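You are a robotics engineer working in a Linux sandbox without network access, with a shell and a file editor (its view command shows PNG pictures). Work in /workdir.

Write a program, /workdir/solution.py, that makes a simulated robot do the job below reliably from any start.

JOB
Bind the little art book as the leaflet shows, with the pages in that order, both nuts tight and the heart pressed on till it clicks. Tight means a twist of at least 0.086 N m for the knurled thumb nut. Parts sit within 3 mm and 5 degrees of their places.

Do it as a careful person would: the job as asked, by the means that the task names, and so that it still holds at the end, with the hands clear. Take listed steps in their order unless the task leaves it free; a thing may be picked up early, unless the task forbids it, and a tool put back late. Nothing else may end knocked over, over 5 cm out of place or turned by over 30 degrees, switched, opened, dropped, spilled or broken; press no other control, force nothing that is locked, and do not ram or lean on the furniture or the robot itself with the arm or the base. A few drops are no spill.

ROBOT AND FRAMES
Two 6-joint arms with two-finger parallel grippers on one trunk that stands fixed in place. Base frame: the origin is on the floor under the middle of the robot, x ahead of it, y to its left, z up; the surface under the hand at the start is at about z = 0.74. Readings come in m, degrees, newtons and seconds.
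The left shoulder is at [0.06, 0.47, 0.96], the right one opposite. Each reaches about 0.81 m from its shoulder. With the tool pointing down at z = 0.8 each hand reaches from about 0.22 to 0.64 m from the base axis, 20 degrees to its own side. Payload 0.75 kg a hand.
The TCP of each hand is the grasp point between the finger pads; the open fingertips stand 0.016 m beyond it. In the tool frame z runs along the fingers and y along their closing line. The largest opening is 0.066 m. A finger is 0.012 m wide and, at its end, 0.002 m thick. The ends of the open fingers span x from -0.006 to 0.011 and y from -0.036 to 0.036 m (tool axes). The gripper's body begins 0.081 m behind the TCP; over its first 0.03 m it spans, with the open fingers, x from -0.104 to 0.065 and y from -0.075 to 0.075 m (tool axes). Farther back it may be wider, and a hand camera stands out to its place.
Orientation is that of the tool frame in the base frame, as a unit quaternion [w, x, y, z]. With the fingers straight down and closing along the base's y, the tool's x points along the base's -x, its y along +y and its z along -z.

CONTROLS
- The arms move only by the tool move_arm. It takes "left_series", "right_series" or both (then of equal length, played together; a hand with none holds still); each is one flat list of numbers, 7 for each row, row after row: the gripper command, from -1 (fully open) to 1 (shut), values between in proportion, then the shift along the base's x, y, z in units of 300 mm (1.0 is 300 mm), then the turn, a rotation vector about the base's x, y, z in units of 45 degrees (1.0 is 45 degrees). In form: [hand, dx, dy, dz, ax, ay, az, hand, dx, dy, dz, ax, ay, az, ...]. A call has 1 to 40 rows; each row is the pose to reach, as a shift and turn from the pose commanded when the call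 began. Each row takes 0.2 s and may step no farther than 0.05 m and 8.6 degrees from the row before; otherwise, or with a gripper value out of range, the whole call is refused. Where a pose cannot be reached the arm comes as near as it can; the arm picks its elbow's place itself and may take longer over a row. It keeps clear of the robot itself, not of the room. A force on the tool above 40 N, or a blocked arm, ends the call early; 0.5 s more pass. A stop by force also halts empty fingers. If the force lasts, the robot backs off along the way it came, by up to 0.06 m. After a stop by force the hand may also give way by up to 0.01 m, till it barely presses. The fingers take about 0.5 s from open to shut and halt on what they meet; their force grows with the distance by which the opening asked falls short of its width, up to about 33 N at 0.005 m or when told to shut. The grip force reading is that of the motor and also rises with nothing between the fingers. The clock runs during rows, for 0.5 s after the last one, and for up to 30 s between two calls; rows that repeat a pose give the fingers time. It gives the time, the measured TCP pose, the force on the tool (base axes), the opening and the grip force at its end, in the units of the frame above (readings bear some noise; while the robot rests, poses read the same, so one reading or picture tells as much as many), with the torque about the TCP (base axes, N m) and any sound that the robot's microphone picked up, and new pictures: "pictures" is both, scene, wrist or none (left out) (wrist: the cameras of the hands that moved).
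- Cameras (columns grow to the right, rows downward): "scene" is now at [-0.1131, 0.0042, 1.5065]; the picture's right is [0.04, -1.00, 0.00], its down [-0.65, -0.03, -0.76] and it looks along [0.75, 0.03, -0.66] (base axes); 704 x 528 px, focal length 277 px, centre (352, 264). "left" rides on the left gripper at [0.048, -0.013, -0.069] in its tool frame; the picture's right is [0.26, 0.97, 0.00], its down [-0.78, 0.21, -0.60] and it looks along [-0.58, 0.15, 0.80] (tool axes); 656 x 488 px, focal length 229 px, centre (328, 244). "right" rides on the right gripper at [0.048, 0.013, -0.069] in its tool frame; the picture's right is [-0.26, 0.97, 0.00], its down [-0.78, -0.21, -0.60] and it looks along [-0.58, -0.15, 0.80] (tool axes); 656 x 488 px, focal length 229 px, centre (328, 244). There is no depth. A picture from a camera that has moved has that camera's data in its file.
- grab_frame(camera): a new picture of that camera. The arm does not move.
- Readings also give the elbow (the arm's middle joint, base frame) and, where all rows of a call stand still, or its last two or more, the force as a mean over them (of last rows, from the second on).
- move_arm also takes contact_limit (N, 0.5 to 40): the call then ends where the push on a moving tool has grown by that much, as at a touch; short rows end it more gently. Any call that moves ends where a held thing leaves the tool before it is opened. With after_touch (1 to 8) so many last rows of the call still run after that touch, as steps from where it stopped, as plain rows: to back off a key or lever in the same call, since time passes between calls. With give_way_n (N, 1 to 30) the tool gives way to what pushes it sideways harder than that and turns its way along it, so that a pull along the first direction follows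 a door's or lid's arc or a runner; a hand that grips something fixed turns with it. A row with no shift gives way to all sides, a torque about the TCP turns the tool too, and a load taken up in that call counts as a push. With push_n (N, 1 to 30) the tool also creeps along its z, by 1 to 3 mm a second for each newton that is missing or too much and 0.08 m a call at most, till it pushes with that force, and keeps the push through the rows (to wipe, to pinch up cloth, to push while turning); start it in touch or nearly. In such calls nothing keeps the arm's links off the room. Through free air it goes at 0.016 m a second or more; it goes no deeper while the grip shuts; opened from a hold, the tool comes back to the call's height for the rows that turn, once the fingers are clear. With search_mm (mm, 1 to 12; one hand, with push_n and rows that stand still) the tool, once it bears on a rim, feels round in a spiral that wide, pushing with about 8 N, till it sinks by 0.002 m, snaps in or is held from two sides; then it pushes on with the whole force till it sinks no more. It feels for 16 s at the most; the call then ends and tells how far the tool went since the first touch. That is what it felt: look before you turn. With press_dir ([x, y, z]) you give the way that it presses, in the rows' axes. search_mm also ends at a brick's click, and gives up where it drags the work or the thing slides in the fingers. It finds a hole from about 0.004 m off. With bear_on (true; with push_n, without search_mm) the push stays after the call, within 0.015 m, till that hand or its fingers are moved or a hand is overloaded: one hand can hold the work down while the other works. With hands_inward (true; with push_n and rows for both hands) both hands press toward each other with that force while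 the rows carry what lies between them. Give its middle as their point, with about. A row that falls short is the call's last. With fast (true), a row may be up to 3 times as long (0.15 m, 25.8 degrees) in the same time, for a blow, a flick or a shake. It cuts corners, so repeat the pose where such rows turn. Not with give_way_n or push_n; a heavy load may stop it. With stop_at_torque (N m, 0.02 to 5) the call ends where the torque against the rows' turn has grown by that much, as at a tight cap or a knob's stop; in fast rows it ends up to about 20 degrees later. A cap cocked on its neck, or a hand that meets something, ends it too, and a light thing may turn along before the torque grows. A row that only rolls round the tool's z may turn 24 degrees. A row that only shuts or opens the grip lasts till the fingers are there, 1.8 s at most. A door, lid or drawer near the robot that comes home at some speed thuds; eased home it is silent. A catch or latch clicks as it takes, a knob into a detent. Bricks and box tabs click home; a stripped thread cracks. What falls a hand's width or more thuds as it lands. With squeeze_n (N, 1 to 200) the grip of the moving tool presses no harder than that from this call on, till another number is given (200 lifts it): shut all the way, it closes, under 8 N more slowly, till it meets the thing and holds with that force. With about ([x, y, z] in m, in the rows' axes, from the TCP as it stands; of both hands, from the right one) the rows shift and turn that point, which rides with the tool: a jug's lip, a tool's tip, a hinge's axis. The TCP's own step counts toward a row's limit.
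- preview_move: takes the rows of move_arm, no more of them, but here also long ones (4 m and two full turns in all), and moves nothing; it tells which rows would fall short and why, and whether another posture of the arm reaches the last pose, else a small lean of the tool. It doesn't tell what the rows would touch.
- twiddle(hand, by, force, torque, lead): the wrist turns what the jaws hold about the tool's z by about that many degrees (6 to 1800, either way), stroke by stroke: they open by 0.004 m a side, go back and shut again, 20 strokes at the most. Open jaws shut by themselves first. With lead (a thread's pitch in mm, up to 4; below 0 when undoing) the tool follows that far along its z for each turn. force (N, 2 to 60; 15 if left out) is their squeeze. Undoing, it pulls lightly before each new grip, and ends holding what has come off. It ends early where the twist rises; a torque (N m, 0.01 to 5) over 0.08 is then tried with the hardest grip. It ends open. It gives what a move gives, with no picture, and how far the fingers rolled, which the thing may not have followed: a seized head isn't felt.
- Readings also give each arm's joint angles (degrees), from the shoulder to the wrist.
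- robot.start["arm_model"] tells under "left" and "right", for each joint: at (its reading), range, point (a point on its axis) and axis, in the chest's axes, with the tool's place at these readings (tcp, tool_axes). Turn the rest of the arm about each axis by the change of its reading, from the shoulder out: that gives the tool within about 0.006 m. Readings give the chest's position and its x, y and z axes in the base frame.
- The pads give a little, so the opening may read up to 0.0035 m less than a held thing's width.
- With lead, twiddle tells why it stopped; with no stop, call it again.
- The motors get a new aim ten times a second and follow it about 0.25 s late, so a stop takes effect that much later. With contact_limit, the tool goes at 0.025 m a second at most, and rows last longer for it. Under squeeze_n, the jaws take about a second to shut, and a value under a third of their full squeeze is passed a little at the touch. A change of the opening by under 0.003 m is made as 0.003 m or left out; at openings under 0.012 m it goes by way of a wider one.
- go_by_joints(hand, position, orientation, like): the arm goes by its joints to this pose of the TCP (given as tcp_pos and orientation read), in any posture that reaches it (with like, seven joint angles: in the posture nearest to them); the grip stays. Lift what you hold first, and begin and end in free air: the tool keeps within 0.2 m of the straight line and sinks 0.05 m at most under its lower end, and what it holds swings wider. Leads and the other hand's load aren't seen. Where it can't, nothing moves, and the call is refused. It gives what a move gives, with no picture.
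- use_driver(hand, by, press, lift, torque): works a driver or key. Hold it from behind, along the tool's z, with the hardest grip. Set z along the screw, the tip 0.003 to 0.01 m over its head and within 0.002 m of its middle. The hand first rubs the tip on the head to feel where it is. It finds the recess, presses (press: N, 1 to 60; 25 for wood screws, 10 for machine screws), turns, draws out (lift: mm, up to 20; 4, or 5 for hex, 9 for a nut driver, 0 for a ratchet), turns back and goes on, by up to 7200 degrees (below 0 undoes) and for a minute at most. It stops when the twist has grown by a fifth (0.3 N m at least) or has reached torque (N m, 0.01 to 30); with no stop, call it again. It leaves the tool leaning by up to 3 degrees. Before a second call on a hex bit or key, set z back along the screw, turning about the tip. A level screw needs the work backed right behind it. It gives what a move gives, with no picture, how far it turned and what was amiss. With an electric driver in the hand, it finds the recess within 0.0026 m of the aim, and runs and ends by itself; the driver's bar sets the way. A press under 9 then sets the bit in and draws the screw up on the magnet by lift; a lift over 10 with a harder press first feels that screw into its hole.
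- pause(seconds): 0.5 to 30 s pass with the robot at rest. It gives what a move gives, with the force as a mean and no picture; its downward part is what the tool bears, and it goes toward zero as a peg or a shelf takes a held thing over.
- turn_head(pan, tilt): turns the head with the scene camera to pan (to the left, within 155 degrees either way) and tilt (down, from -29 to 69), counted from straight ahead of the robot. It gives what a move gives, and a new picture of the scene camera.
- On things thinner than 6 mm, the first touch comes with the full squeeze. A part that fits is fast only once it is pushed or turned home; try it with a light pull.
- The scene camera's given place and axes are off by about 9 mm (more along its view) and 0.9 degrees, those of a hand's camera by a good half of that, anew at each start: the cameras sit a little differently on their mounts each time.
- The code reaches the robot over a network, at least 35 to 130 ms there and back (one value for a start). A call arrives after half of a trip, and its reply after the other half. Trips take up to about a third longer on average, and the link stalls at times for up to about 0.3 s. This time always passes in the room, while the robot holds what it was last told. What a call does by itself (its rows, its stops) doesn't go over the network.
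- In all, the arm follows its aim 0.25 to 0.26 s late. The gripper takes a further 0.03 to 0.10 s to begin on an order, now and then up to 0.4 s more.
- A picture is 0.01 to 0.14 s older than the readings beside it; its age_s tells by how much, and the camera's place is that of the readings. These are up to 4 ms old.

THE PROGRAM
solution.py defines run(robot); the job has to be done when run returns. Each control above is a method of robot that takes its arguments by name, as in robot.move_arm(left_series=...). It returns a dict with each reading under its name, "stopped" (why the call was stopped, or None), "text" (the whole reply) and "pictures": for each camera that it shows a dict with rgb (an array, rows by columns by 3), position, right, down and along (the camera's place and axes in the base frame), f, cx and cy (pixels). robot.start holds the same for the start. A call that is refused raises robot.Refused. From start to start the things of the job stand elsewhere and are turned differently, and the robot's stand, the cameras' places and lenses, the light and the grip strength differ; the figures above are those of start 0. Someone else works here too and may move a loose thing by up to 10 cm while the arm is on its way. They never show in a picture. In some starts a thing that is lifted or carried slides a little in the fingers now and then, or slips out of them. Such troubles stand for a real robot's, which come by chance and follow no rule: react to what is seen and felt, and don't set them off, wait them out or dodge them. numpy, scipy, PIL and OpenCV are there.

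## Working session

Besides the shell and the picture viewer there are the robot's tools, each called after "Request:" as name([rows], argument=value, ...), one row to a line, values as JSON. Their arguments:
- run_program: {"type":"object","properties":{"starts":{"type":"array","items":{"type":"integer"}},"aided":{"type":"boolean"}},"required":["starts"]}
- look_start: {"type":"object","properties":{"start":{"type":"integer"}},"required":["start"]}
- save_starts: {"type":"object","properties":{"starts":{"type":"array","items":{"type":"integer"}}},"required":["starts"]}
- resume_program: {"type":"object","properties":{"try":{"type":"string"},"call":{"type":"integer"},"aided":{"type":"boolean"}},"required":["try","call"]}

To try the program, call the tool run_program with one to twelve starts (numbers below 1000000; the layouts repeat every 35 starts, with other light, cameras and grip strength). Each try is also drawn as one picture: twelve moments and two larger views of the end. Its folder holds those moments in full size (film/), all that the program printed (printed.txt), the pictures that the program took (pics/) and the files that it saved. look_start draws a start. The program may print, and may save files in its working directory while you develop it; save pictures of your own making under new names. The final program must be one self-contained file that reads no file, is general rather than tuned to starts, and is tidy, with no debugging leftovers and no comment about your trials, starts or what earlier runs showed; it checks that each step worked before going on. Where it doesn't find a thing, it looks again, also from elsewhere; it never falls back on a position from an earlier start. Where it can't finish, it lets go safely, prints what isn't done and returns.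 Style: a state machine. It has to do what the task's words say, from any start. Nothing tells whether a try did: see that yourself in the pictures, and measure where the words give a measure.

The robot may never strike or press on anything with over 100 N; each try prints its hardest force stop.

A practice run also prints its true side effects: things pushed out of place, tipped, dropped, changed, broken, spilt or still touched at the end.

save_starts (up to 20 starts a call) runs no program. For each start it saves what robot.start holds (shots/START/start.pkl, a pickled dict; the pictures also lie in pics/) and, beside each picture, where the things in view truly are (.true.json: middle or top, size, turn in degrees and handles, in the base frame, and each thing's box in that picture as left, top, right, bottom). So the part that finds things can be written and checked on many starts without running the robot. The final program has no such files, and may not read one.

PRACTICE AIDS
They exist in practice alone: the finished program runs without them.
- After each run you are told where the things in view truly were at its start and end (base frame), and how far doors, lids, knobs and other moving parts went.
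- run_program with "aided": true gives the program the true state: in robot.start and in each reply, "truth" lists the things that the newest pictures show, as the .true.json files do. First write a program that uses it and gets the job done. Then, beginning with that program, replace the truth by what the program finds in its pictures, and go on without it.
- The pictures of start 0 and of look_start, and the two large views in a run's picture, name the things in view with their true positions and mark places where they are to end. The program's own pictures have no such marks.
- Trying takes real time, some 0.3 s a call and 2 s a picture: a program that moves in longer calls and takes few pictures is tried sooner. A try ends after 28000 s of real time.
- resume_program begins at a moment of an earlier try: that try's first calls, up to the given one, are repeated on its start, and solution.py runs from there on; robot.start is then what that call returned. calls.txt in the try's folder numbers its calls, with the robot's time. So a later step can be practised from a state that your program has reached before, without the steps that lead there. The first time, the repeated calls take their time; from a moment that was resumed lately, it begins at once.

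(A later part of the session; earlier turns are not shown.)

View /tmp/m.png

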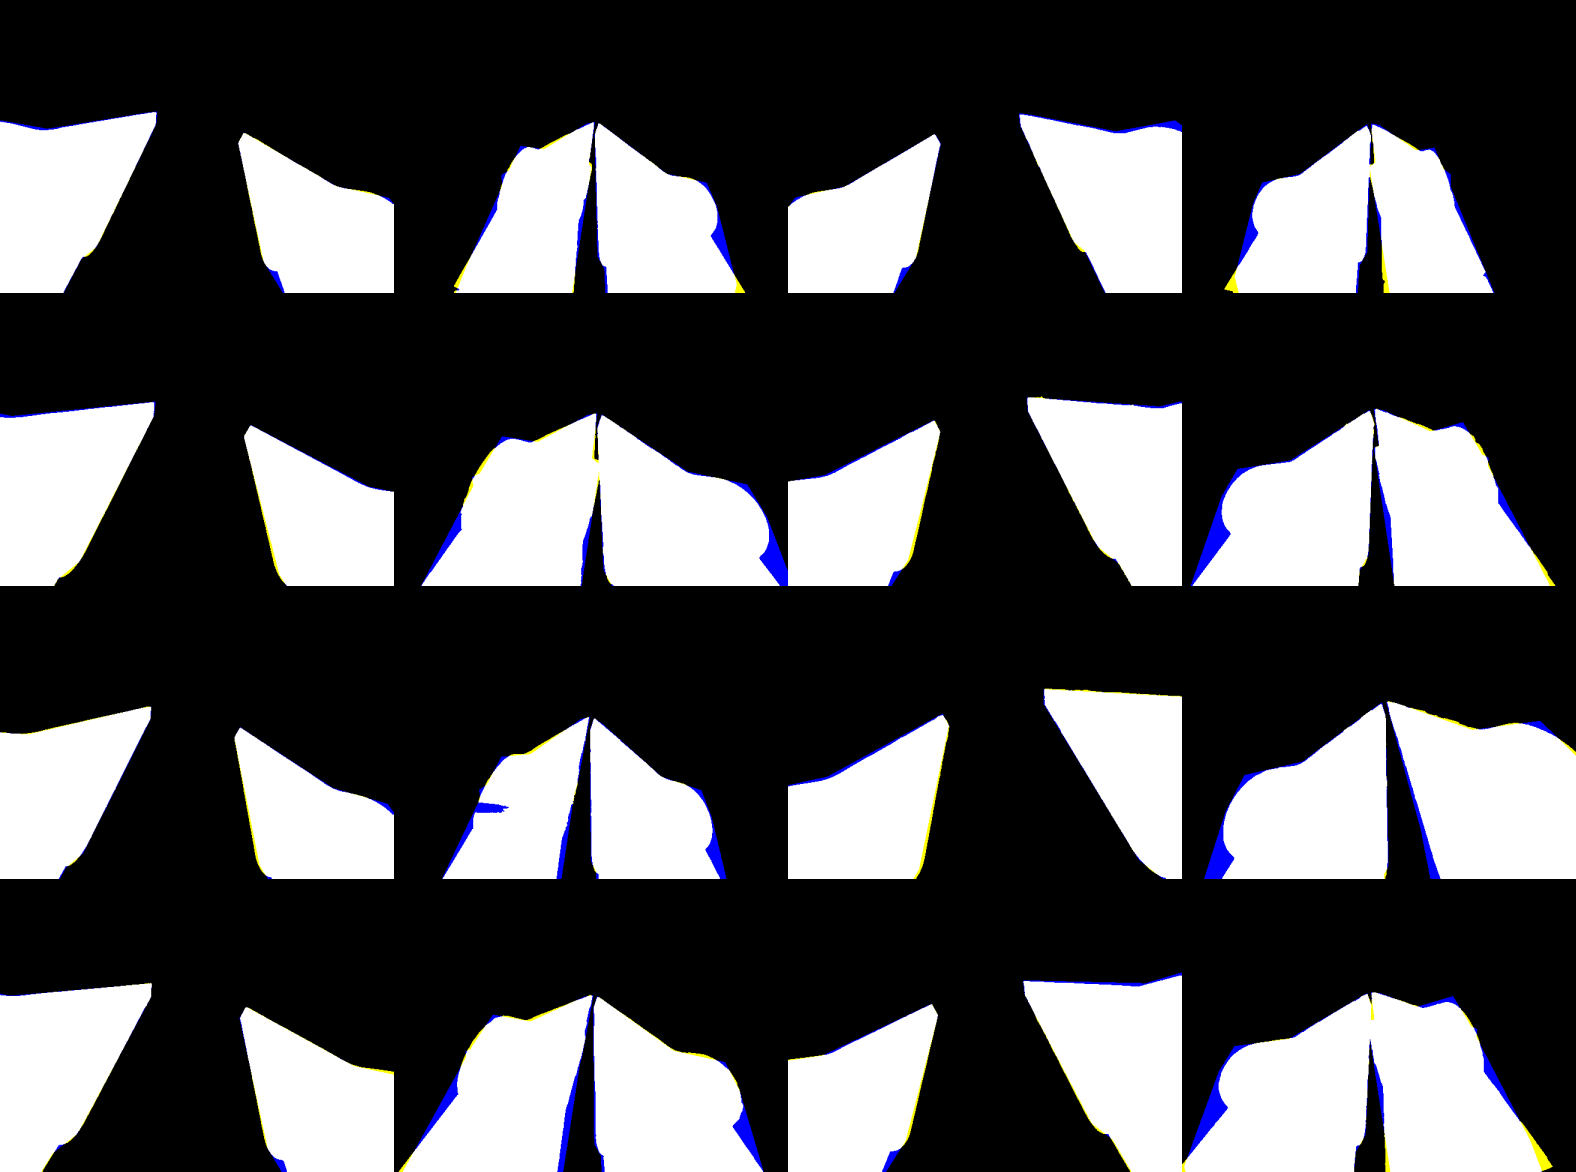

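```bash
cd /workdir && ls && ls dev runs && cat dev/lib0.py && cat dev/kin.py
```

```text
dev
pics
runs
shots
solution.py
start0
dev:
__pycache__
band.py
fing.pkl
fing.py
fing2.py
fing3.py
fitm.py
fitm2.py
kin.py
lib0.py
meas1.py
mont.py
reach.py
trk.py
trk2.py

runs:
002_start1
003_start0
004_start1
005_start1
006_start1
006_start2
006_start3
006_start7
007_start1
import numpy as np, pickle, os
from scipy.spatial.transform import Rotation as Rot
def q2R(q): return Rot.from_quat([q[1],q[2],q[3],q[0]]).as_matrix()
def R2q(R):
    x,y,z,w=Rot.from_matrix(R).as_quat(); return [float(w),float(x),float(y),float(z)]
def Rz(a): return Rot.from_euler('z',a,degrees=True).as_matrix()
def Ry(a): return Rot.from_euler('y',a,degrees=True).as_matrix()
def Rx(a): return Rot.from_euler('x',a,degrees=True).as_matrix()
R0=np.diag([-1.,1,-1])
def down(yaw,tilt=0):
    "yaw 0: camera on the robot's side. tilt>0: fingers lean away from the camera side"
    return Rz(yaw)@Ry(-tilt)@R0
class Bot:
    def __init__(s,robot):
        s.r=robot; s.last=dict(robot.start); s.g={'left':-1,'right':-1}; s.log=[]
    def upd(s,r):
        s.last.update({k:v for k,v in r.items()}); return r
    def pos(s,h): return np.array(s.last[h+'_tcp_pos'])
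    def R(s,h): return q2R(s.last[h+'_orientation'])
    def rel(s,h,d,rv=(0,0,0),g=None,step=0.03,astep=7,hold=0,**kw):
        d=np.array(d,float); rv=np.array(rv,float)
        if g is not None: s.g[h]=g
        n=int(max(1,np.ceil(np.linalg.norm(d)/step),np.ceil(np.linalg.norm(rv)/astep)))
        rows=[]
        for i in list(range(1,n+1))+[n]*hold:
            rows+=[s.g[h]]+list(d*i/n/0.3)+list(rv*i/n/45)
        return s.upd(s.r.move_arm(**{h+'_series':[float(x) for x in rows]},**kw))
    def to(s,h,p,R=None,**kw):
        rv=(0,0,0) if R is None else Rot.from_matrix(R@s.R(h).T).as_rotvec(degrees=True)
        return s.rel(h,np.array(p)-s.pos(h),rv,**kw)
    def snap(s,cam,tag=''):
        r=s.r.grab_frame(camera=cam); p=r['pictures'][cam]
        s.log.append(dict(tag=tag,cam=cam,pic=p,read={k:v for k,v in s.last.items() if k not in('pictures','text')},truth=r.get('truth')))
        return p
    def save(s): pickle.dump(s.log,open('log.pkl','wb'))
    def show(s,h,tag=''):
        l=s.last
        print(tag,'t',l['t'],l[h+'_tcp_pos'],l[h+'_orientation'],'F',l[h+'_force'],'T',l[h+'_ft_torque'],'w',l[h+'_grip_width'],l[h+'_gripper_force'],l[h+'_joint angles'],l['stopped'])
import numpy as np
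from scipy.spatial.transform import Rotation as Rot
def rx(a): c,s=np.cos(a),np.sin(a); return np.array([[1,0,0],[0,c,-s],[0,s,c]])
def ry(a): c,s=np.cos(a),np.sin(a); return np.array([[c,0,s],[0,1,0],[-s,0,c]])
def rz(a): c,s=np.cos(a),np.sin(a); return np.array([[c,-s,0],[s,c,0],[0,0,1]])
L1=np.hypot(0.3,0.06);A1=np.arctan2(0.06,0.3);L2=0.3;L3=0.1998
def fk(h,q):
    "q: 6 joint angles, rad, as read"
    s=1 if h=='left' else -1
    R=rz(-s*q[0]); p=np.array([0.06,0.47*s,0.96])
    R=R@ry(q[1]); p=p+R@[0.06,0,0.3]
    R=R@ry(q[2]); p=p+R@[0,0,L2]
    R=R@rz(-s*q[3])@ry(q[4]); p=p+R@[0,0,L3]
    return p,R@rz(-s*q[5])
def ik(h,p,R):
    s=1 if h=='left' else -1
    w=p-R[:,2]*L3-np.array([0.06,0.47*s,0.96])
    q0=-s*np.arctan2(w[1],w[0]); r=np.hypot(w[0],w[1]); d=np.hypot(r,w[2])
    c=(d*d-L1*L1-L2*L2)/(2*L1*L2); e=np.arccos(np.clip(c,-1,1))
    q1=np.arctan2(r,w[2])-np.arctan2(L2*np.sin(e),L1+L2*np.cos(e))-A1; q2=e+A1
    M=(rz(-s*q0)@ry(q1+q2)).T@R
    q4=np.arccos(np.clip(M[2,2],-1,1)); q3=-s*np.arctan2(M[1,2],M[0,2]); q5=-s*np.arctan2(M[2,1],-M[2,0])
    return np.array([q0,q1,q2,q3,q4,q5])
def q2R(q): return Rot.from_quat([q[1],q[2],q[3],q[0]]).as_matrix()
if __name__=='__main__':
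    import pickle
    np.set_printoptions(suppress=True,linewidth=200)
    for l in pickle.load(open('runs/004_start1/log.pkl','rb')):
        h=l['cam']
        if h=='scene': continue
        r=l['read']; q=np.delete(r[h+'_joint angles'],2)
        p=np.array(r[h+'_tcp_pos']);R=q2R(r[h+'_orientation'])
        pp,RR=fk(h,np.radians(q))
        print(h,np.round((pp-p)*1000,1),np.round(Rot.from_matrix(RR@R.T).as_rotvec(degrees=True),2),np.round(np.degrees(ik(h,p,R))-q,2))
    log=pickle.load(open('runs/005_start1/log.pkl','rb'))
    r=log[0]['read'];h='left';pc=np.array(r[h+'_tcp_pos']);Rc=q2R(r[h+'_orientation']);qp=None
    for l in log:
        t=l['tag']
        if t[0]=='(' : pc=pc+np.array(eval(t))/1000
        elif t[0]=='r': Rc=Rot.from_rotvec(eval(t[1:]),degrees=True).as_matrix()@Rc
        elif ' ' in t: a,b=map(int,t.split()); pc=pc.copy(); pc[a]+=b/1000
        r=l['read'];p=np.array(r[h+'_tcp_pos']);R=q2R(r[h+'_orientation'])
        q=np.degrees(ik(h,p,R));qc=np.degrees(ik(h,pc,Rc))
        if qp is None: qp=q;qcp=qc
        print('%-14s'%t,'dcmd',np.round(qc-qcp,2),'dq',np.round(q-qp,2),'e',np.round(qc-q,2)); qp=q;qcp=qc
```

```bash
cd /workdir && cat solution.py && cat dev/fitm2.py && cat dev/trk2.py && cat dev/mont.py
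```

```text
import sys; sys.path.insert(0,'/workdir/dev')
from lib0 import *
def run(robot):
    b=Bot(robot)
    h='left'
    p=np.array([0.36,0.10,0.86]); R=down(90,-20)
    b.to(h,p+[0,0,0.1],down(90,0)); b.to(h,p,R); b.to(h,p,R)
    def sh(t): l=b.last; print('%-6s'%t,l['t'],np.round((np.array(l[h+'_tcp_pos'])-p)*1000,1),l[h+'_joint angles'],l[h+'_force'])
    for i in range(8): b.upd(robot.pause(seconds=1)); sh('pause')
    for i in range(12): b.rel(h,(0,0,0)); sh('null1')
    for i in range(8): b.rel(h,(0,0,0),hold=8); sh('null9')
    for i in range(12): b.rel(h,(0,0,0.00001)); sh('tiny')
    for i in range(12): b.rel(h,(0,0,-0.001)); sh('dn1')
    for i in range(8): b.rel(h,(0,0,-0.001),contact_limit=10); sh('dn1c')
    for i in range(6): b.rel('right',(0,0,0.001)); sh('other')
import sys; sys.path.insert(0,'/workdir/dev')
from fitm import *
def fit2(O,h,terms,show=False):
    D=[]
    for o in O:
        r=o['read'];p=np.array(r[h+'_tcp_pos']);R=kin.q2R(r[h+'_orientation'])
        D.append((p,R,R.T@(o['c0']-p),R.T@o['R0']))
    cm=np.mean([d[2] for d in D],0); Rm=Rot.from_matrix([d[3] for d in D]).mean().as_matrix()
    Q=np.array([kin.ik(h,o['c0']-o['R0']@Rm.T@cm,o['R0']@Rm.T) for o in O]); G=np.array([grav(h,q) for q in Q])
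    dirs=np.array([np.sign(kin.ik(h,*o['cmd'])-kin.ik(h,*o['prev'])) for o in O])
    F={'g':G,'sg':np.tanh(G/0.03),'lin':Q-Q.mean(0),'quad':(Q-Q.mean(0))**2,'sin':np.sin(Q),'cos':np.cos(Q),'sin2':np.sin(2*Q),'cos2':np.cos(2*Q),'dir':dirs}
    def pose(x,i):
        q=Q[i]+x[:6]*np.pi/180; b=None
        for k,t in enumerate(terms):
            if t=='base': b=x[12+6*k:18+6*k]
            else: q=q+F[t][i]*x[12+6*k:18+6*k]*np.pi/180
        p,R=kin.fk(h,q)
        if b is not None:
            B=Rot.from_rotvec(b[:3],degrees=True).as_matrix(); o=np.array([0.06,0.47 if h=='left' else -.47,0.9]); p=o+B@(p-o)+b[3:]/300; R=B@R
        return R@Rot.from_rotvec(x[6:9],degrees=True).as_matrix()@Rm,p+R@(cm+x[9:12]/1000)
    n=12+6*len(terms); sg=np.r_[[3]*6,[.5]*3,[5]*3,[2]*(n-12)]
    def f(x):
        out=[]
        for i,o in enumerate(O):
            Rc,c=pose(x,i);P,q,nn,_=o['pts'];k=max(1,len(P)//25)
            out.append(((proj(o['intr'],Rc,c,P[::k])-q[::k])*nn[::k]).sum(1))
        return np.concatenate(out+[x/sg])
    s=least_squares(f,np.zeros(n),loss='soft_l1')
    print(h,terms,'px %.2f'%np.median(abs(s.fun)),'cost %.0f'%s.cost,'x',s.x)
    if show:
      for i,o in enumerate(O):
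        Rc,c=pose(s.x,i);X=o['pts'][0].mean(0); print(np.degrees(Q[i]).round(),np.r_[(Rc@o['Rc'].T@(X-o['c'])+c-X)*1000,Rot.from_matrix(Rc@o['Rc'].T).as_rotvec(degrees=True)],o['n'])
if __name__=='__main__':
    A=pickle.load(open(sys.argv[1]+'/trk.pkl','rb')); h=sys.argv[2]
    O=[o for o in A if o['h']==h and o['e']<0.16 and o['n']>70]
    for t in sys.argv[3:]: fit2(O,h,[x for x in t.split(',') if x])
import sys; sys.path.insert(0,'/workdir/dev')
import numpy as np,pickle,cv2,itertools
from trk import *
import kin
LOC=np.array([[-200,0],[-100,0],[-200,350],[-100,350],[-200,495],[-100,495],[0,495]])/1000; DY=[2,2,-2,2,-2,2,-2]
def matframe(T):
    fr=np.array([t['centre'][:2] for t in T if t['name']=='front cover'][0])
    P=np.array([t['centre'][:2] for t in T if t['name']!='back cover'])
    A=np.vstack([LOC,[[0,0]],[[-0.1+0.046*k,-0.145] for k in range(-3,4)]])
    j=[np.argmin(np.linalg.norm(A+fr-p,axis=1)) for p in P]
    sp=np.array(sorted([t['centre'][:2] for t in T if t['name']=='spacer strip'])); u=sp[-1]-sp[0]; a=np.arctan2(u[1],u[0])
    R=kin.rz(a)[:2,:2]; j=[np.argmin(np.linalg.norm(A@R.T+fr-p,axis=1)) for p in P]
    s=least_squares(lambda x:(A[j]@kin.rz(x[2])[:2,:2].T+x[:2]-P).ravel(),[*fr,a]); return s.x
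def coarse(p,R0,c0,pages):
    hsv=cv2.cvtColor(p['rgb'],cv2.COLOR_RGB2HSV); m=((hsv[...,1]>140)&(hsv[...,2]>60)).astype(np.float32); m=cv2.GaussianBlur(m,(0,0),3)
    g=np.array([[x,y,0] for x in np.linspace(-.05,.05,9) for y in np.linspace(-.025,.025,5)])
    P=np.vstack([g@kin.rz(np.radians(y)).T+[*c,0.756] for c,y in pages]); P=P[((P-c0)@R0)[:,2]>0.05]
    best=(-1,)
    for rv in itertools.product(np.arange(-8,8.1,1.33),repeat=3):
        R=Rot.from_rotvec(rv,degrees=True).as_matrix(); piv=c0+[0,0,0.1]; c=piv+R@(c0-piv)
        uv=proj(p,R@R0,c,P); s=map_coordinates(m,[uv[:,1],uv[:,0]],order=0).sum()-0.02*np.dot(rv,rv)
        if s>best[0]: best=(s,R@R0,c)
    return best[1:]
for d in sys.argv[1:]:
    log=pickle.load(open(d+'/log.pkl','rb'));x=matframe(pickle.load(open(d+'/truth.pkl','rb')))
    pages=[(l@kin.rz(x[2])[:2,:2].T+x[:2],np.degrees(x[2])-90+dy) for l,dy in zip(LOC,DY)]
    out=[]
    for l in log:
        p=l['pic'];R0=camR(p);c0=np.array(p['position'])
        pg=[q for q in pages if ((np.r_[q[0],0.756]-c0)@R0)[2]>0.09 and np.linalg.norm(q[0]-c0[:2])<0.4]
        try:
            Rc,c=coarse(p,R0,c0,pg); Rc,c,e,n,pts=track(p,Rc,c,pg,(20,12,8,5,3,2.5))
        except Exception as ex: print('fail',ex); continue
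        out.append(dict(h=l['cam'],read=l['read'],R0=R0,c0=c0,Rc=Rc,c=c,e=e,n=n,pts=pts,cmd=l['cmd'],prev=l['prev'],intr={k:p[k] for k in('f','cx','cy')}))
    pickle.dump(out,open(d+'/trk.pkl','wb'))
    print(d,[(round(o['e'],2),int(o['n'])) for o in out].__repr__().replace('np.float64',''))
import sys
from PIL import Image, ImageDraw
def mont(files,cols=2,out='/tmp/m.png',scale=1.0,crop=None):
    ims=[Image.open(f).convert('RGB') for f in files]
    if crop: ims=[i.crop(crop) for i in ims]
    ims=[i.resize((int(i.width*scale),int(i.height*scale)),Image.LANCZOS) for i in ims]
    w=max(i.width for i in ims);h=max(i.height for i in ims)
    W=Image.new('RGB',(w*cols,h*((len(ims)+cols-1)//cols)))
    for k,im in enumerate(ims):
        ImageDraw.Draw(im).text((3,3),files[k].split('/')[-1],fill=(255,255,0))
        W.paste(im,((k%cols)*w,(k//cols)*h))
    W.save(out)
if __name__=='__main__':
    import argparse
    a=argparse.ArgumentParser(); a.add_argument('f',nargs='+'); a.add_argument('-c',type=int,default=2); a.add_argument('-s',type=float,default=1); a.add_argument('-o',default='/tmp/m.png'); a.add_argument('--crop',type=int,nargs=4)
    a=a.parse_args(); mont(a.f,a.c,a.o,a.s,a.crop)
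```

View /workdir/start0/pics/000_scene.png

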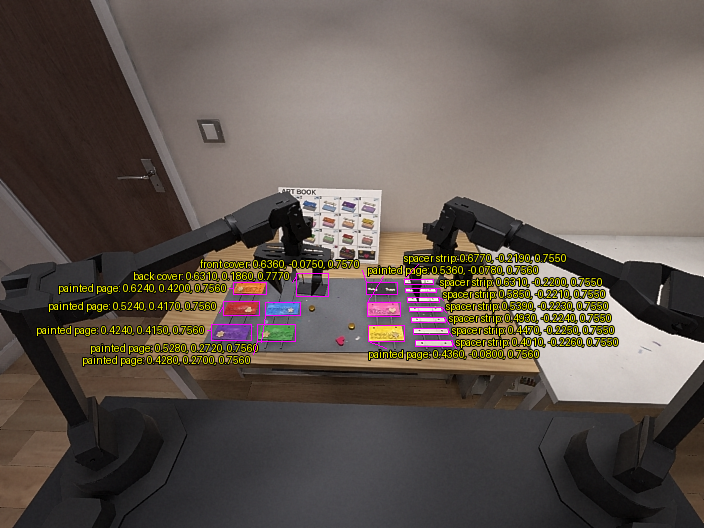

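```bash
cd /workdir && ls runs/004_start1 runs/004_start1/pics runs/003_start0/pics && cat dev/trk.py dev/fitm.py dev/band.py && cat shots/1/pics/000_scene.true.json | head -c 2500
```

```text
runs/003_start0/pics:
000_left.json
000_left.png
000_right.json
000_right.png
000_scene.json
000_scene.png
003_left.json
003_left.png

runs/004_start1:
calls.txt
film
film.png
log.pkl
pics
printed.txt
solution.py

runs/004_start1/pics:
000_left.json
000_left.png
000_right.json
000_right.png
000_scene.json
000_scene.png
003_scene.json
003_scene.png
006_left.json
006_left.png
010_left.json
010_left.png
013_left.json
013_left.png
017_left.json
017_left.png
020_left.json
020_left.png
024_left.json
024_left.png
027_left.json
027_left.png
031_right.json
031_right.png
034_right.json
034_right.png
038_right.json
038_right.png
# camera tracking against the pages (analysis only)
import numpy as np, pickle, cv2, sys
from scipy.spatial.transform import Rotation as Rot
from scipy.optimize import least_squares
from scipy.ndimage import map_coordinates, gaussian_filter1d
def camR(p): 
    M=np.array([p['right'],p['down'],p['along']]).T; u,s,vt=np.linalg.svd(M); return u@vt
def proj(p,Rc,c,X):
    Y=(X-c)@Rc; return np.c_[Y[:,0]/Y[:,2]*p['f']+p['cx']-0.5,Y[:,1]/Y[:,2]*p['f']+p['cy']-0.5]
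def box_sil(c,ctr,yaw,L=0.055,W=0.029,z0=0.753,z1=0.756,n=24):
    Rw=Rot.from_euler('z',yaw,degrees=True).as_matrix()
    P=[];T=[]
    cs=np.array([[-L,-W],[L,-W],[L,W],[-L,W]])
    for i in range(4):
        a=np.r_[cs[i],0]@Rw.T+np.r_[ctr[:2],0];b=np.r_[cs[(i+1)%4],0]@Rw.T+np.r_[ctr[:2],0]
        t=(b-a)/np.linalg.norm(b-a); o=np.array([t[1],-t[0],0])
        z=z0 if (c-a)@o>0 else z1
        m=n if i%2==0 else n//2
        for s in np.linspace(0.06,0.94,m): P.append(a+(b-a)*s+[0,0,z]); T.append(o)
    return np.array(P),np.array(T)
def track(p,Rc,c,pages,ranges=(14,6,3,2.5),dbg=None):
    im=p['rgb'].astype(np.float32); chroma=im.max(2)-im.min(2); V=im.max(2)
    for rg in ranges:
        P=[];O=[]
        for ctr,yaw in pages:
            a,b=box_sil(c,ctr,yaw);P.append(a);O.append(b)
        idx=np.concatenate([[i]*len(a) for i,a in enumerate(P)])
        P=np.vstack(P);O=np.vstack(O)
        uv=proj(p,Rc,c,P); Tn=np.c_[-O[:,1],O[:,0],O[:,2]]
        t=proj(p,Rc,c,P+Tn*1e-3)-uv; t/=np.linalg.norm(t,axis=1)[:,None]
        n=np.c_[t[:,1],-t[:,0]]; n*=np.sign(((proj(p,Rc,c,P+O*1e-3)-uv)*n).sum(1))[:,None]
        s=np.arange(-rg-3,rg+3.01,0.25)
        prof=0;pv=0
        for k in (-2,-1,0,1,2):
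            g=uv[:,None]+n[:,None]*s[None,:,None]+t[:,None]*k
            prof=prof+map_coordinates(chroma,[g[...,1],g[...,0]],order=1,mode='constant')/5
            pv=pv+map_coordinates(V,[g[...,1],g[...,0]],order=1,mode='constant')/5
        d=-gaussian_filter1d(prof,3,axis=1,order=1)*4
        d[:,:12]=0;d[:,-12:]=0
        j=d.argmax(1); r=np.arange(len(j)); j=np.clip(j,1,len(s)-2)
        off=s[j]+0.25*0.5*(d[r,j-1]-d[r,j+1])/(d[r,j-1]-2*d[r,j]+d[r,j+1]-1e-9)
        ok=(d[r,j]>8)&(pv[r,np.clip(j+12,0,len(s)-1)]>50)&(abs(off)<rg)
        q=uv+n*off[:,None]
        def f(x):
            return ((proj(p,Rot.from_rotvec(x[:3]).as_matrix()@Rc,c+x[3:]*0.1,P[ok])-q[ok])*n[ok]).sum(1)
        sol=least_squares(f,np.zeros(6),loss='soft_l1',f_scale=max(0.2,rg/15))
        Rc=Rot.from_rotvec(sol.x[:3]).as_matrix()@Rc;c=c+sol.x[3:]*0.1
    if dbg:
        v=cv2.resize(p['rgb'],None,fx=2,fy=2)
        for a in q[ok]: cv2.circle(v,tuple(int(x) for x in a*2+0.5),1,(255,255,0),-1)
        cv2.imwrite(dbg,v[...,::-1])
    return Rc,c,np.median(abs(sol.fun)),ok.sum(),(P[ok],q[ok],n[ok],idx[ok])
if __name__=='__main__':
    log=pickle.load(open(sys.argv[1]+'/log.pkl','rb'))
    pages=[([0.404,0.288],-86.6),([0.304,0.286],-90.6),([0.3,0.431],-90.6),([0.4,0.433],-86.6)]
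    dR=np.eye(3);dc=np.zeros(3);out=[]
    for i,l in enumerate(log[:-5]):
        p=l['pic'];R0=camR(p);c0=np.array(p['position'])
        Rc,c,e,n,_=track(p,dR@R0,c0+dc,pages,(25,14,8,6,3,2.5) if i==0 else (8,4,2.5,2.5),dbg='/tmp/m.png' if i==0 else None)
        dR=Rc@R0.T;dc=c-c0
        tcp=np.array(l['read']['left_tcp_pos']); tt=c+dR@(tcp-c0)
        print('%-14s'%l['tag'],'read',np.round((tcp-[0.36,0.3,0.84])*1000,1),'err',np.round((tt-tcp)*1000,2),np.round(Rot.from_matrix(dR).as_rotvec(degrees=True),2),'%.2f'%e,n,l['read']['left_joint angles'],l['read']['left_force'])
import sys; sys.path.insert(0,'/workdir/dev')
import numpy as np,pickle
from trk import *
import kin
from kin import rz,ry,rx
np.set_printoptions(suppress=True,linewidth=220,precision=2)
def chain(h,q):
    s=1 if h=='left' else -1
    R=rz(-s*q[0]); p0=np.array([0.06,0.47*s,0.96]); ax=[np.array([0,0,-s*1.]),R[:,1],R[:,1]]
    R=R@ry(q[1]); p1=p0+R@[0.06,0,0.3]
    R=R@ry(q[2]); p2=p1+R@[0,0,0.3]; ax.append(-s*R[:,2]); R=R@rz(-s*q[3]); ax.append(R[:,1])
    R=R@ry(q[4]); p3=p2+R@[0,0,0.1998]; ax.append(-s*R[:,2])
    return [p0,p0,p1,p2,p2,p3],ax,p3,R@rz(-s*q[5])
def grav(h,q):
    P,A,p,R=chain(h,q); g=np.array([0,0,-9.81])
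    ms=[(0.8,(P[1]+P[2])/2,1),(0.7,(P[2]+P[3])/2,2),(0.9,P[3]+R[:,2]*0.08+R[:,0]*-0.005,5)]
    return np.array([sum(A[j]@np.cross(c-P[j],m*g) for m,c,k in ms if k>=j) for j in range(6)])
def fit(O,h,mode,verbose=True):
    D=[]
    for o in O:
        r=o['read'];p=np.array(r[h+'_tcp_pos']);R=kin.q2R(r[h+'_orientation'])
        D.append((p,R,R.T@(o['c0']-p),R.T@o['R0']))
    cm=np.mean([d[2] for d in D],0); Rm=Rot.from_matrix([d[3] for d in D]).mean().as_matrix()
    Q=[kin.ik(h,o['c0']-o['R0']@Rm.T@cm,o['R0']@Rm.T) for o in O]; G=[grav(h,q) for q in Q]
    def pose(x,i):
        q=Q[i]+x[:6]*np.pi/180
        if mode>=1: q=q+G[i]*x[12:18]*np.pi/180
        if mode>=2: q=q+np.tanh(G[i]/0.05)*x[18:24]*np.pi/180
        p,R=kin.fk(h,q); return R@Rot.from_rotvec(x[6:9],degrees=True).as_matrix()@Rm,p+R@(cm+x[9:12]/1000)
    n=[12,18,24][mode]; sg=np.r_[[3]*6,[.5]*3,[5]*3,[2]*6,[1]*6][:n]
    def f(x):
        out=[]
        for i,o in enumerate(O):
            Rc,c=pose(x,i);P,q,nn,_=o['pts'];k=max(1,len(P)//25)
            out.append(((proj(o['intr'],Rc,c,P[::k])-q[::k])*nn[::k]).sum(1))
        return np.concatenate(out+[x/sg])
    s=least_squares(f,np.zeros(n),loss='soft_l1')
    E=[]
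    for i,o in enumerate(O):
        Rc,c=pose(s.x,i);X=o['pts'][0].mean(0); E.append(np.r_[(Rc@o['Rc'].T@(X-o['c'])+c-X)*1000,Rot.from_matrix(Rc@o['Rc'].T).as_rotvec(degrees=True)])
    print(h,mode,'px %.2f'%np.median(abs(s.fun)),'err',np.median(np.abs(E),0)*1.48,'x',s.x)
    if mode==0: print('   mount',cm*1000,Rm.T.round(4).tolist())
if __name__=='__main__':
  for d in sys.argv[1:]:
    A=pickle.load(open(d+'/trk.pkl','rb'))
    for h in('left','right'):
        O=[o for o in A if o['h']==h and o['e']<0.16 and o['n']>70]
        for mode in (0,1,2): fit(O,h,mode)
import sys; sys.path.insert(0,'/workdir/dev')
from fitm import *
from PIL import Image, ImageDraw
W=Image.new('RGB',(1500,800),'white'); d=ImageDraw.Draw(W)
AE=[];AG=[];AD=[]
for s,col in zip((1,2,3,7),('red','green','blue','black')):
    A=pickle.load(open(f'runs/006_start{s}/trk.pkl','rb'))
    for h in('left','right'):
        O=[o for o in A if o['h']==h]
        Q=np.array([kin.ik(h,np.array(o['read'][h+'_tcp_pos']),kin.q2R(o['read'][h+'_orientation'])) for o in O]); C=np.array([kin.ik(h,*o['cmd']) for o in O]); D=C-np.array([kin.ik(h,*o['prev']) for o in O])
        E=np.degrees(C-Q); G=np.array([grav(h,q) for q in Q]); AE+=[E];AG+=[G];AD+=[np.degrees(D)]
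E=np.vstack(AE);G=np.vstack(AG);D=np.vstack(AD)
for j in range(6):
    g=G[:,j]; lo,hi=g.min(),g.max()+1e-6
    for e,x,dd in zip(E[:,j],g,D[:,j]):
        if abs(dd)<0.25: continue
        u=(j%3)*500+20+460*(x-lo)/(hi-lo); v=(j//3)*400+(100 if j in(1,2) else 200)-e*120
        d.ellipse([u-2,v-2,u+2,v+2],fill='red' if dd>0 else 'blue')
    v=(j//3)*400+(100 if j in(1,2) else 200); d.line([(j%3)*500,v,(j%3)*500+490,v],fill='grey'); d.text(((j%3)*500+5,(j//3)*400+5),'J%d g %.2f..%.2f'%(j,lo,hi),fill='black')
    m=abs(D[:,j])>0.25; sg=np.sign(D[:,j]); X=np.c_[np.ones(len(g)),g,sg,sg*abs(g)][m]
    r=least_squares(lambda c:X@c-E[m,j],np.zeros(4),loss='cauchy',f_scale=0.15); print(j,np.round(r.x,3).tolist(),np.median(abs(r.fun))*1.48)
W.save('/tmp/m.png')
{"time_s": 0.0, "things": [{"name": "back cover", "centre": [0.516, 0.11, 0.777], "size": [0.11, 0.058, 0.061], "yaw": -170.0, "tilt": 0, "foot_top_z": [0.746, 0.807], "box": [338, 247, 355, 279]}, {"name": "painted page", "centre": [0.404, 0.288, 0.756], "size": [0.11, 0.058, 0.006], "yaw": -87.0, "tilt": 0, "foot_top_z": [0.753, 0.759], "box": [272, 278, 307, 293]}, {"name": "spacer strip", "centre": [0.278, -0.21, 0.755], "size": [0.11, 0.018, 0.004], "yaw": -89.0, "tilt": 0, "foot_top_z": [0.753, 0.757], "box": [423, 330, 461, 339]}, {"name": "painted page", "centre": [0.3, 0.431, 0.756], "size": [0.11, 0.058, 0.006], "yaw": -91.0, "tilt": 0, "foot_top_z": [0.753, 0.759], "box": [218, 297, 257, 316]}, {"name": "spacer strip", "centre": [0.324, -0.209, 0.755], "size": [0.11, 0.018, 0.004], "yaw": -89.0, "tilt": 0, "foot_top_z": [0.753, 0.757], "box": [422, 316, 459, 325]}, {"name": "painted page", "centre": [0.412, -0.062, 0.756], "size": [0.11, 0.058, 0.006], "yaw": -87.0, "tilt": 0, "foot_top_z": [0.753, 0.759], "box":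 [376, 285, 410, 301]}, {"name": "spacer strip", "centre": [0.37, -0.208, 0.755], "size": [0.11, 0.018, 0.004], "yaw": -89.0, "tilt": 0, "foot_top_z": [0.753, 0.757], "box": [420, 304, 456, 312]}, {"name": "painted page", "centre": [0.5, 0.436, 0.756], "size": [0.11, 0.058, 0.006], "yaw": -91.0, "tilt": 0, "foot_top_z": [0.753, 0.759], "box": [241, 253, 275, 268]}, {"name": "spacer strip", "centre": [0.416, -0.207, 0.755], "size": [0.11, 0.018, 0.004], "yaw": -89.0, "tilt": 0, "foot_top_z": [0.753, 0.757], "box": [419, 292, 454, 300]}, {"name": "painted page", "centre": [0.312, -0.064, 0.756], "size": [0.11, 0.058, 0.006], "yaw": -87.0, "tilt": 0, "foot_top_z": [0.753, 0.759], "box": [375, 310, 411, 329]}, {"name": "spacer strip", "centre": [0.462, -0.206, 0.755], "size": [0.11, 0.018, 0.004], "yaw": -89.0, "tilt": 0, "foot_top_z": [0.753, 0.757], "box": [419, 281, 452, 288]}, {"name": "painted page", "centre": [0.304, 0.286, 0.756], "size": [0.11, 0.058, 0.006], "yaw": -91.0, "tilt": 0, "foot_top_z": [0.753, 0.759], "box": [262, 301, 301, 320]}, {"name": "spacer strip", "centre": [0.508, -0.204, 0.755], "size": [0.11, 0.018, 0.004], "yaw": -89.0, "tilt": 0, "foot_top_z": [0.753, 0.757], "box": [418, 271, 450, 278]}, {"name": "painted page", "centre": [0.4, 0.433, 0.756], "size": [0.11, 0.058, 0.006], "yaw": -87.0, "tilt": 0, "foot_top_z": [0.753, 0.759], "box": [230, 275, 266, 290]}, {"name": "spacer strip", "centre": [0.554, -0.203, 0.
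```

View /workdir/runs/003_start0/pics/003_left.png

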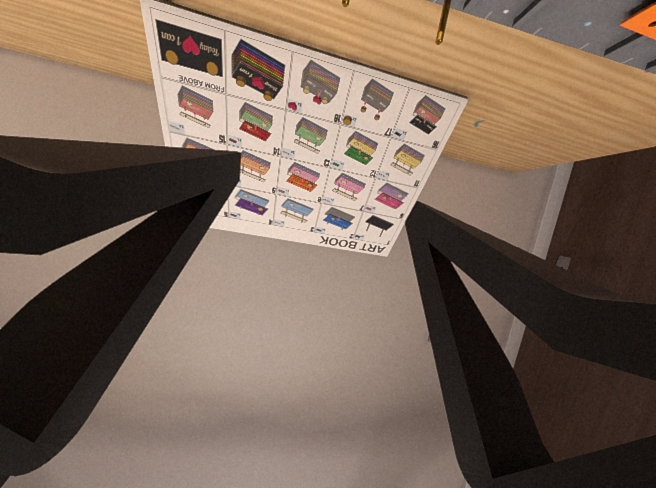

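```bash
cd /workdir && python3 dev/mont.py runs/004_start1/pics/0{06,10,13,17}_left.png -c 2 -o /tmp/m.png; python3 dev/mont.py runs/004_start1/pics/0{20,24,27}_left.png runs/004_start1/pics/0{31,34,38}_right.png -c 2 -o /tmp/m2.png
```

```text
(no output)
```

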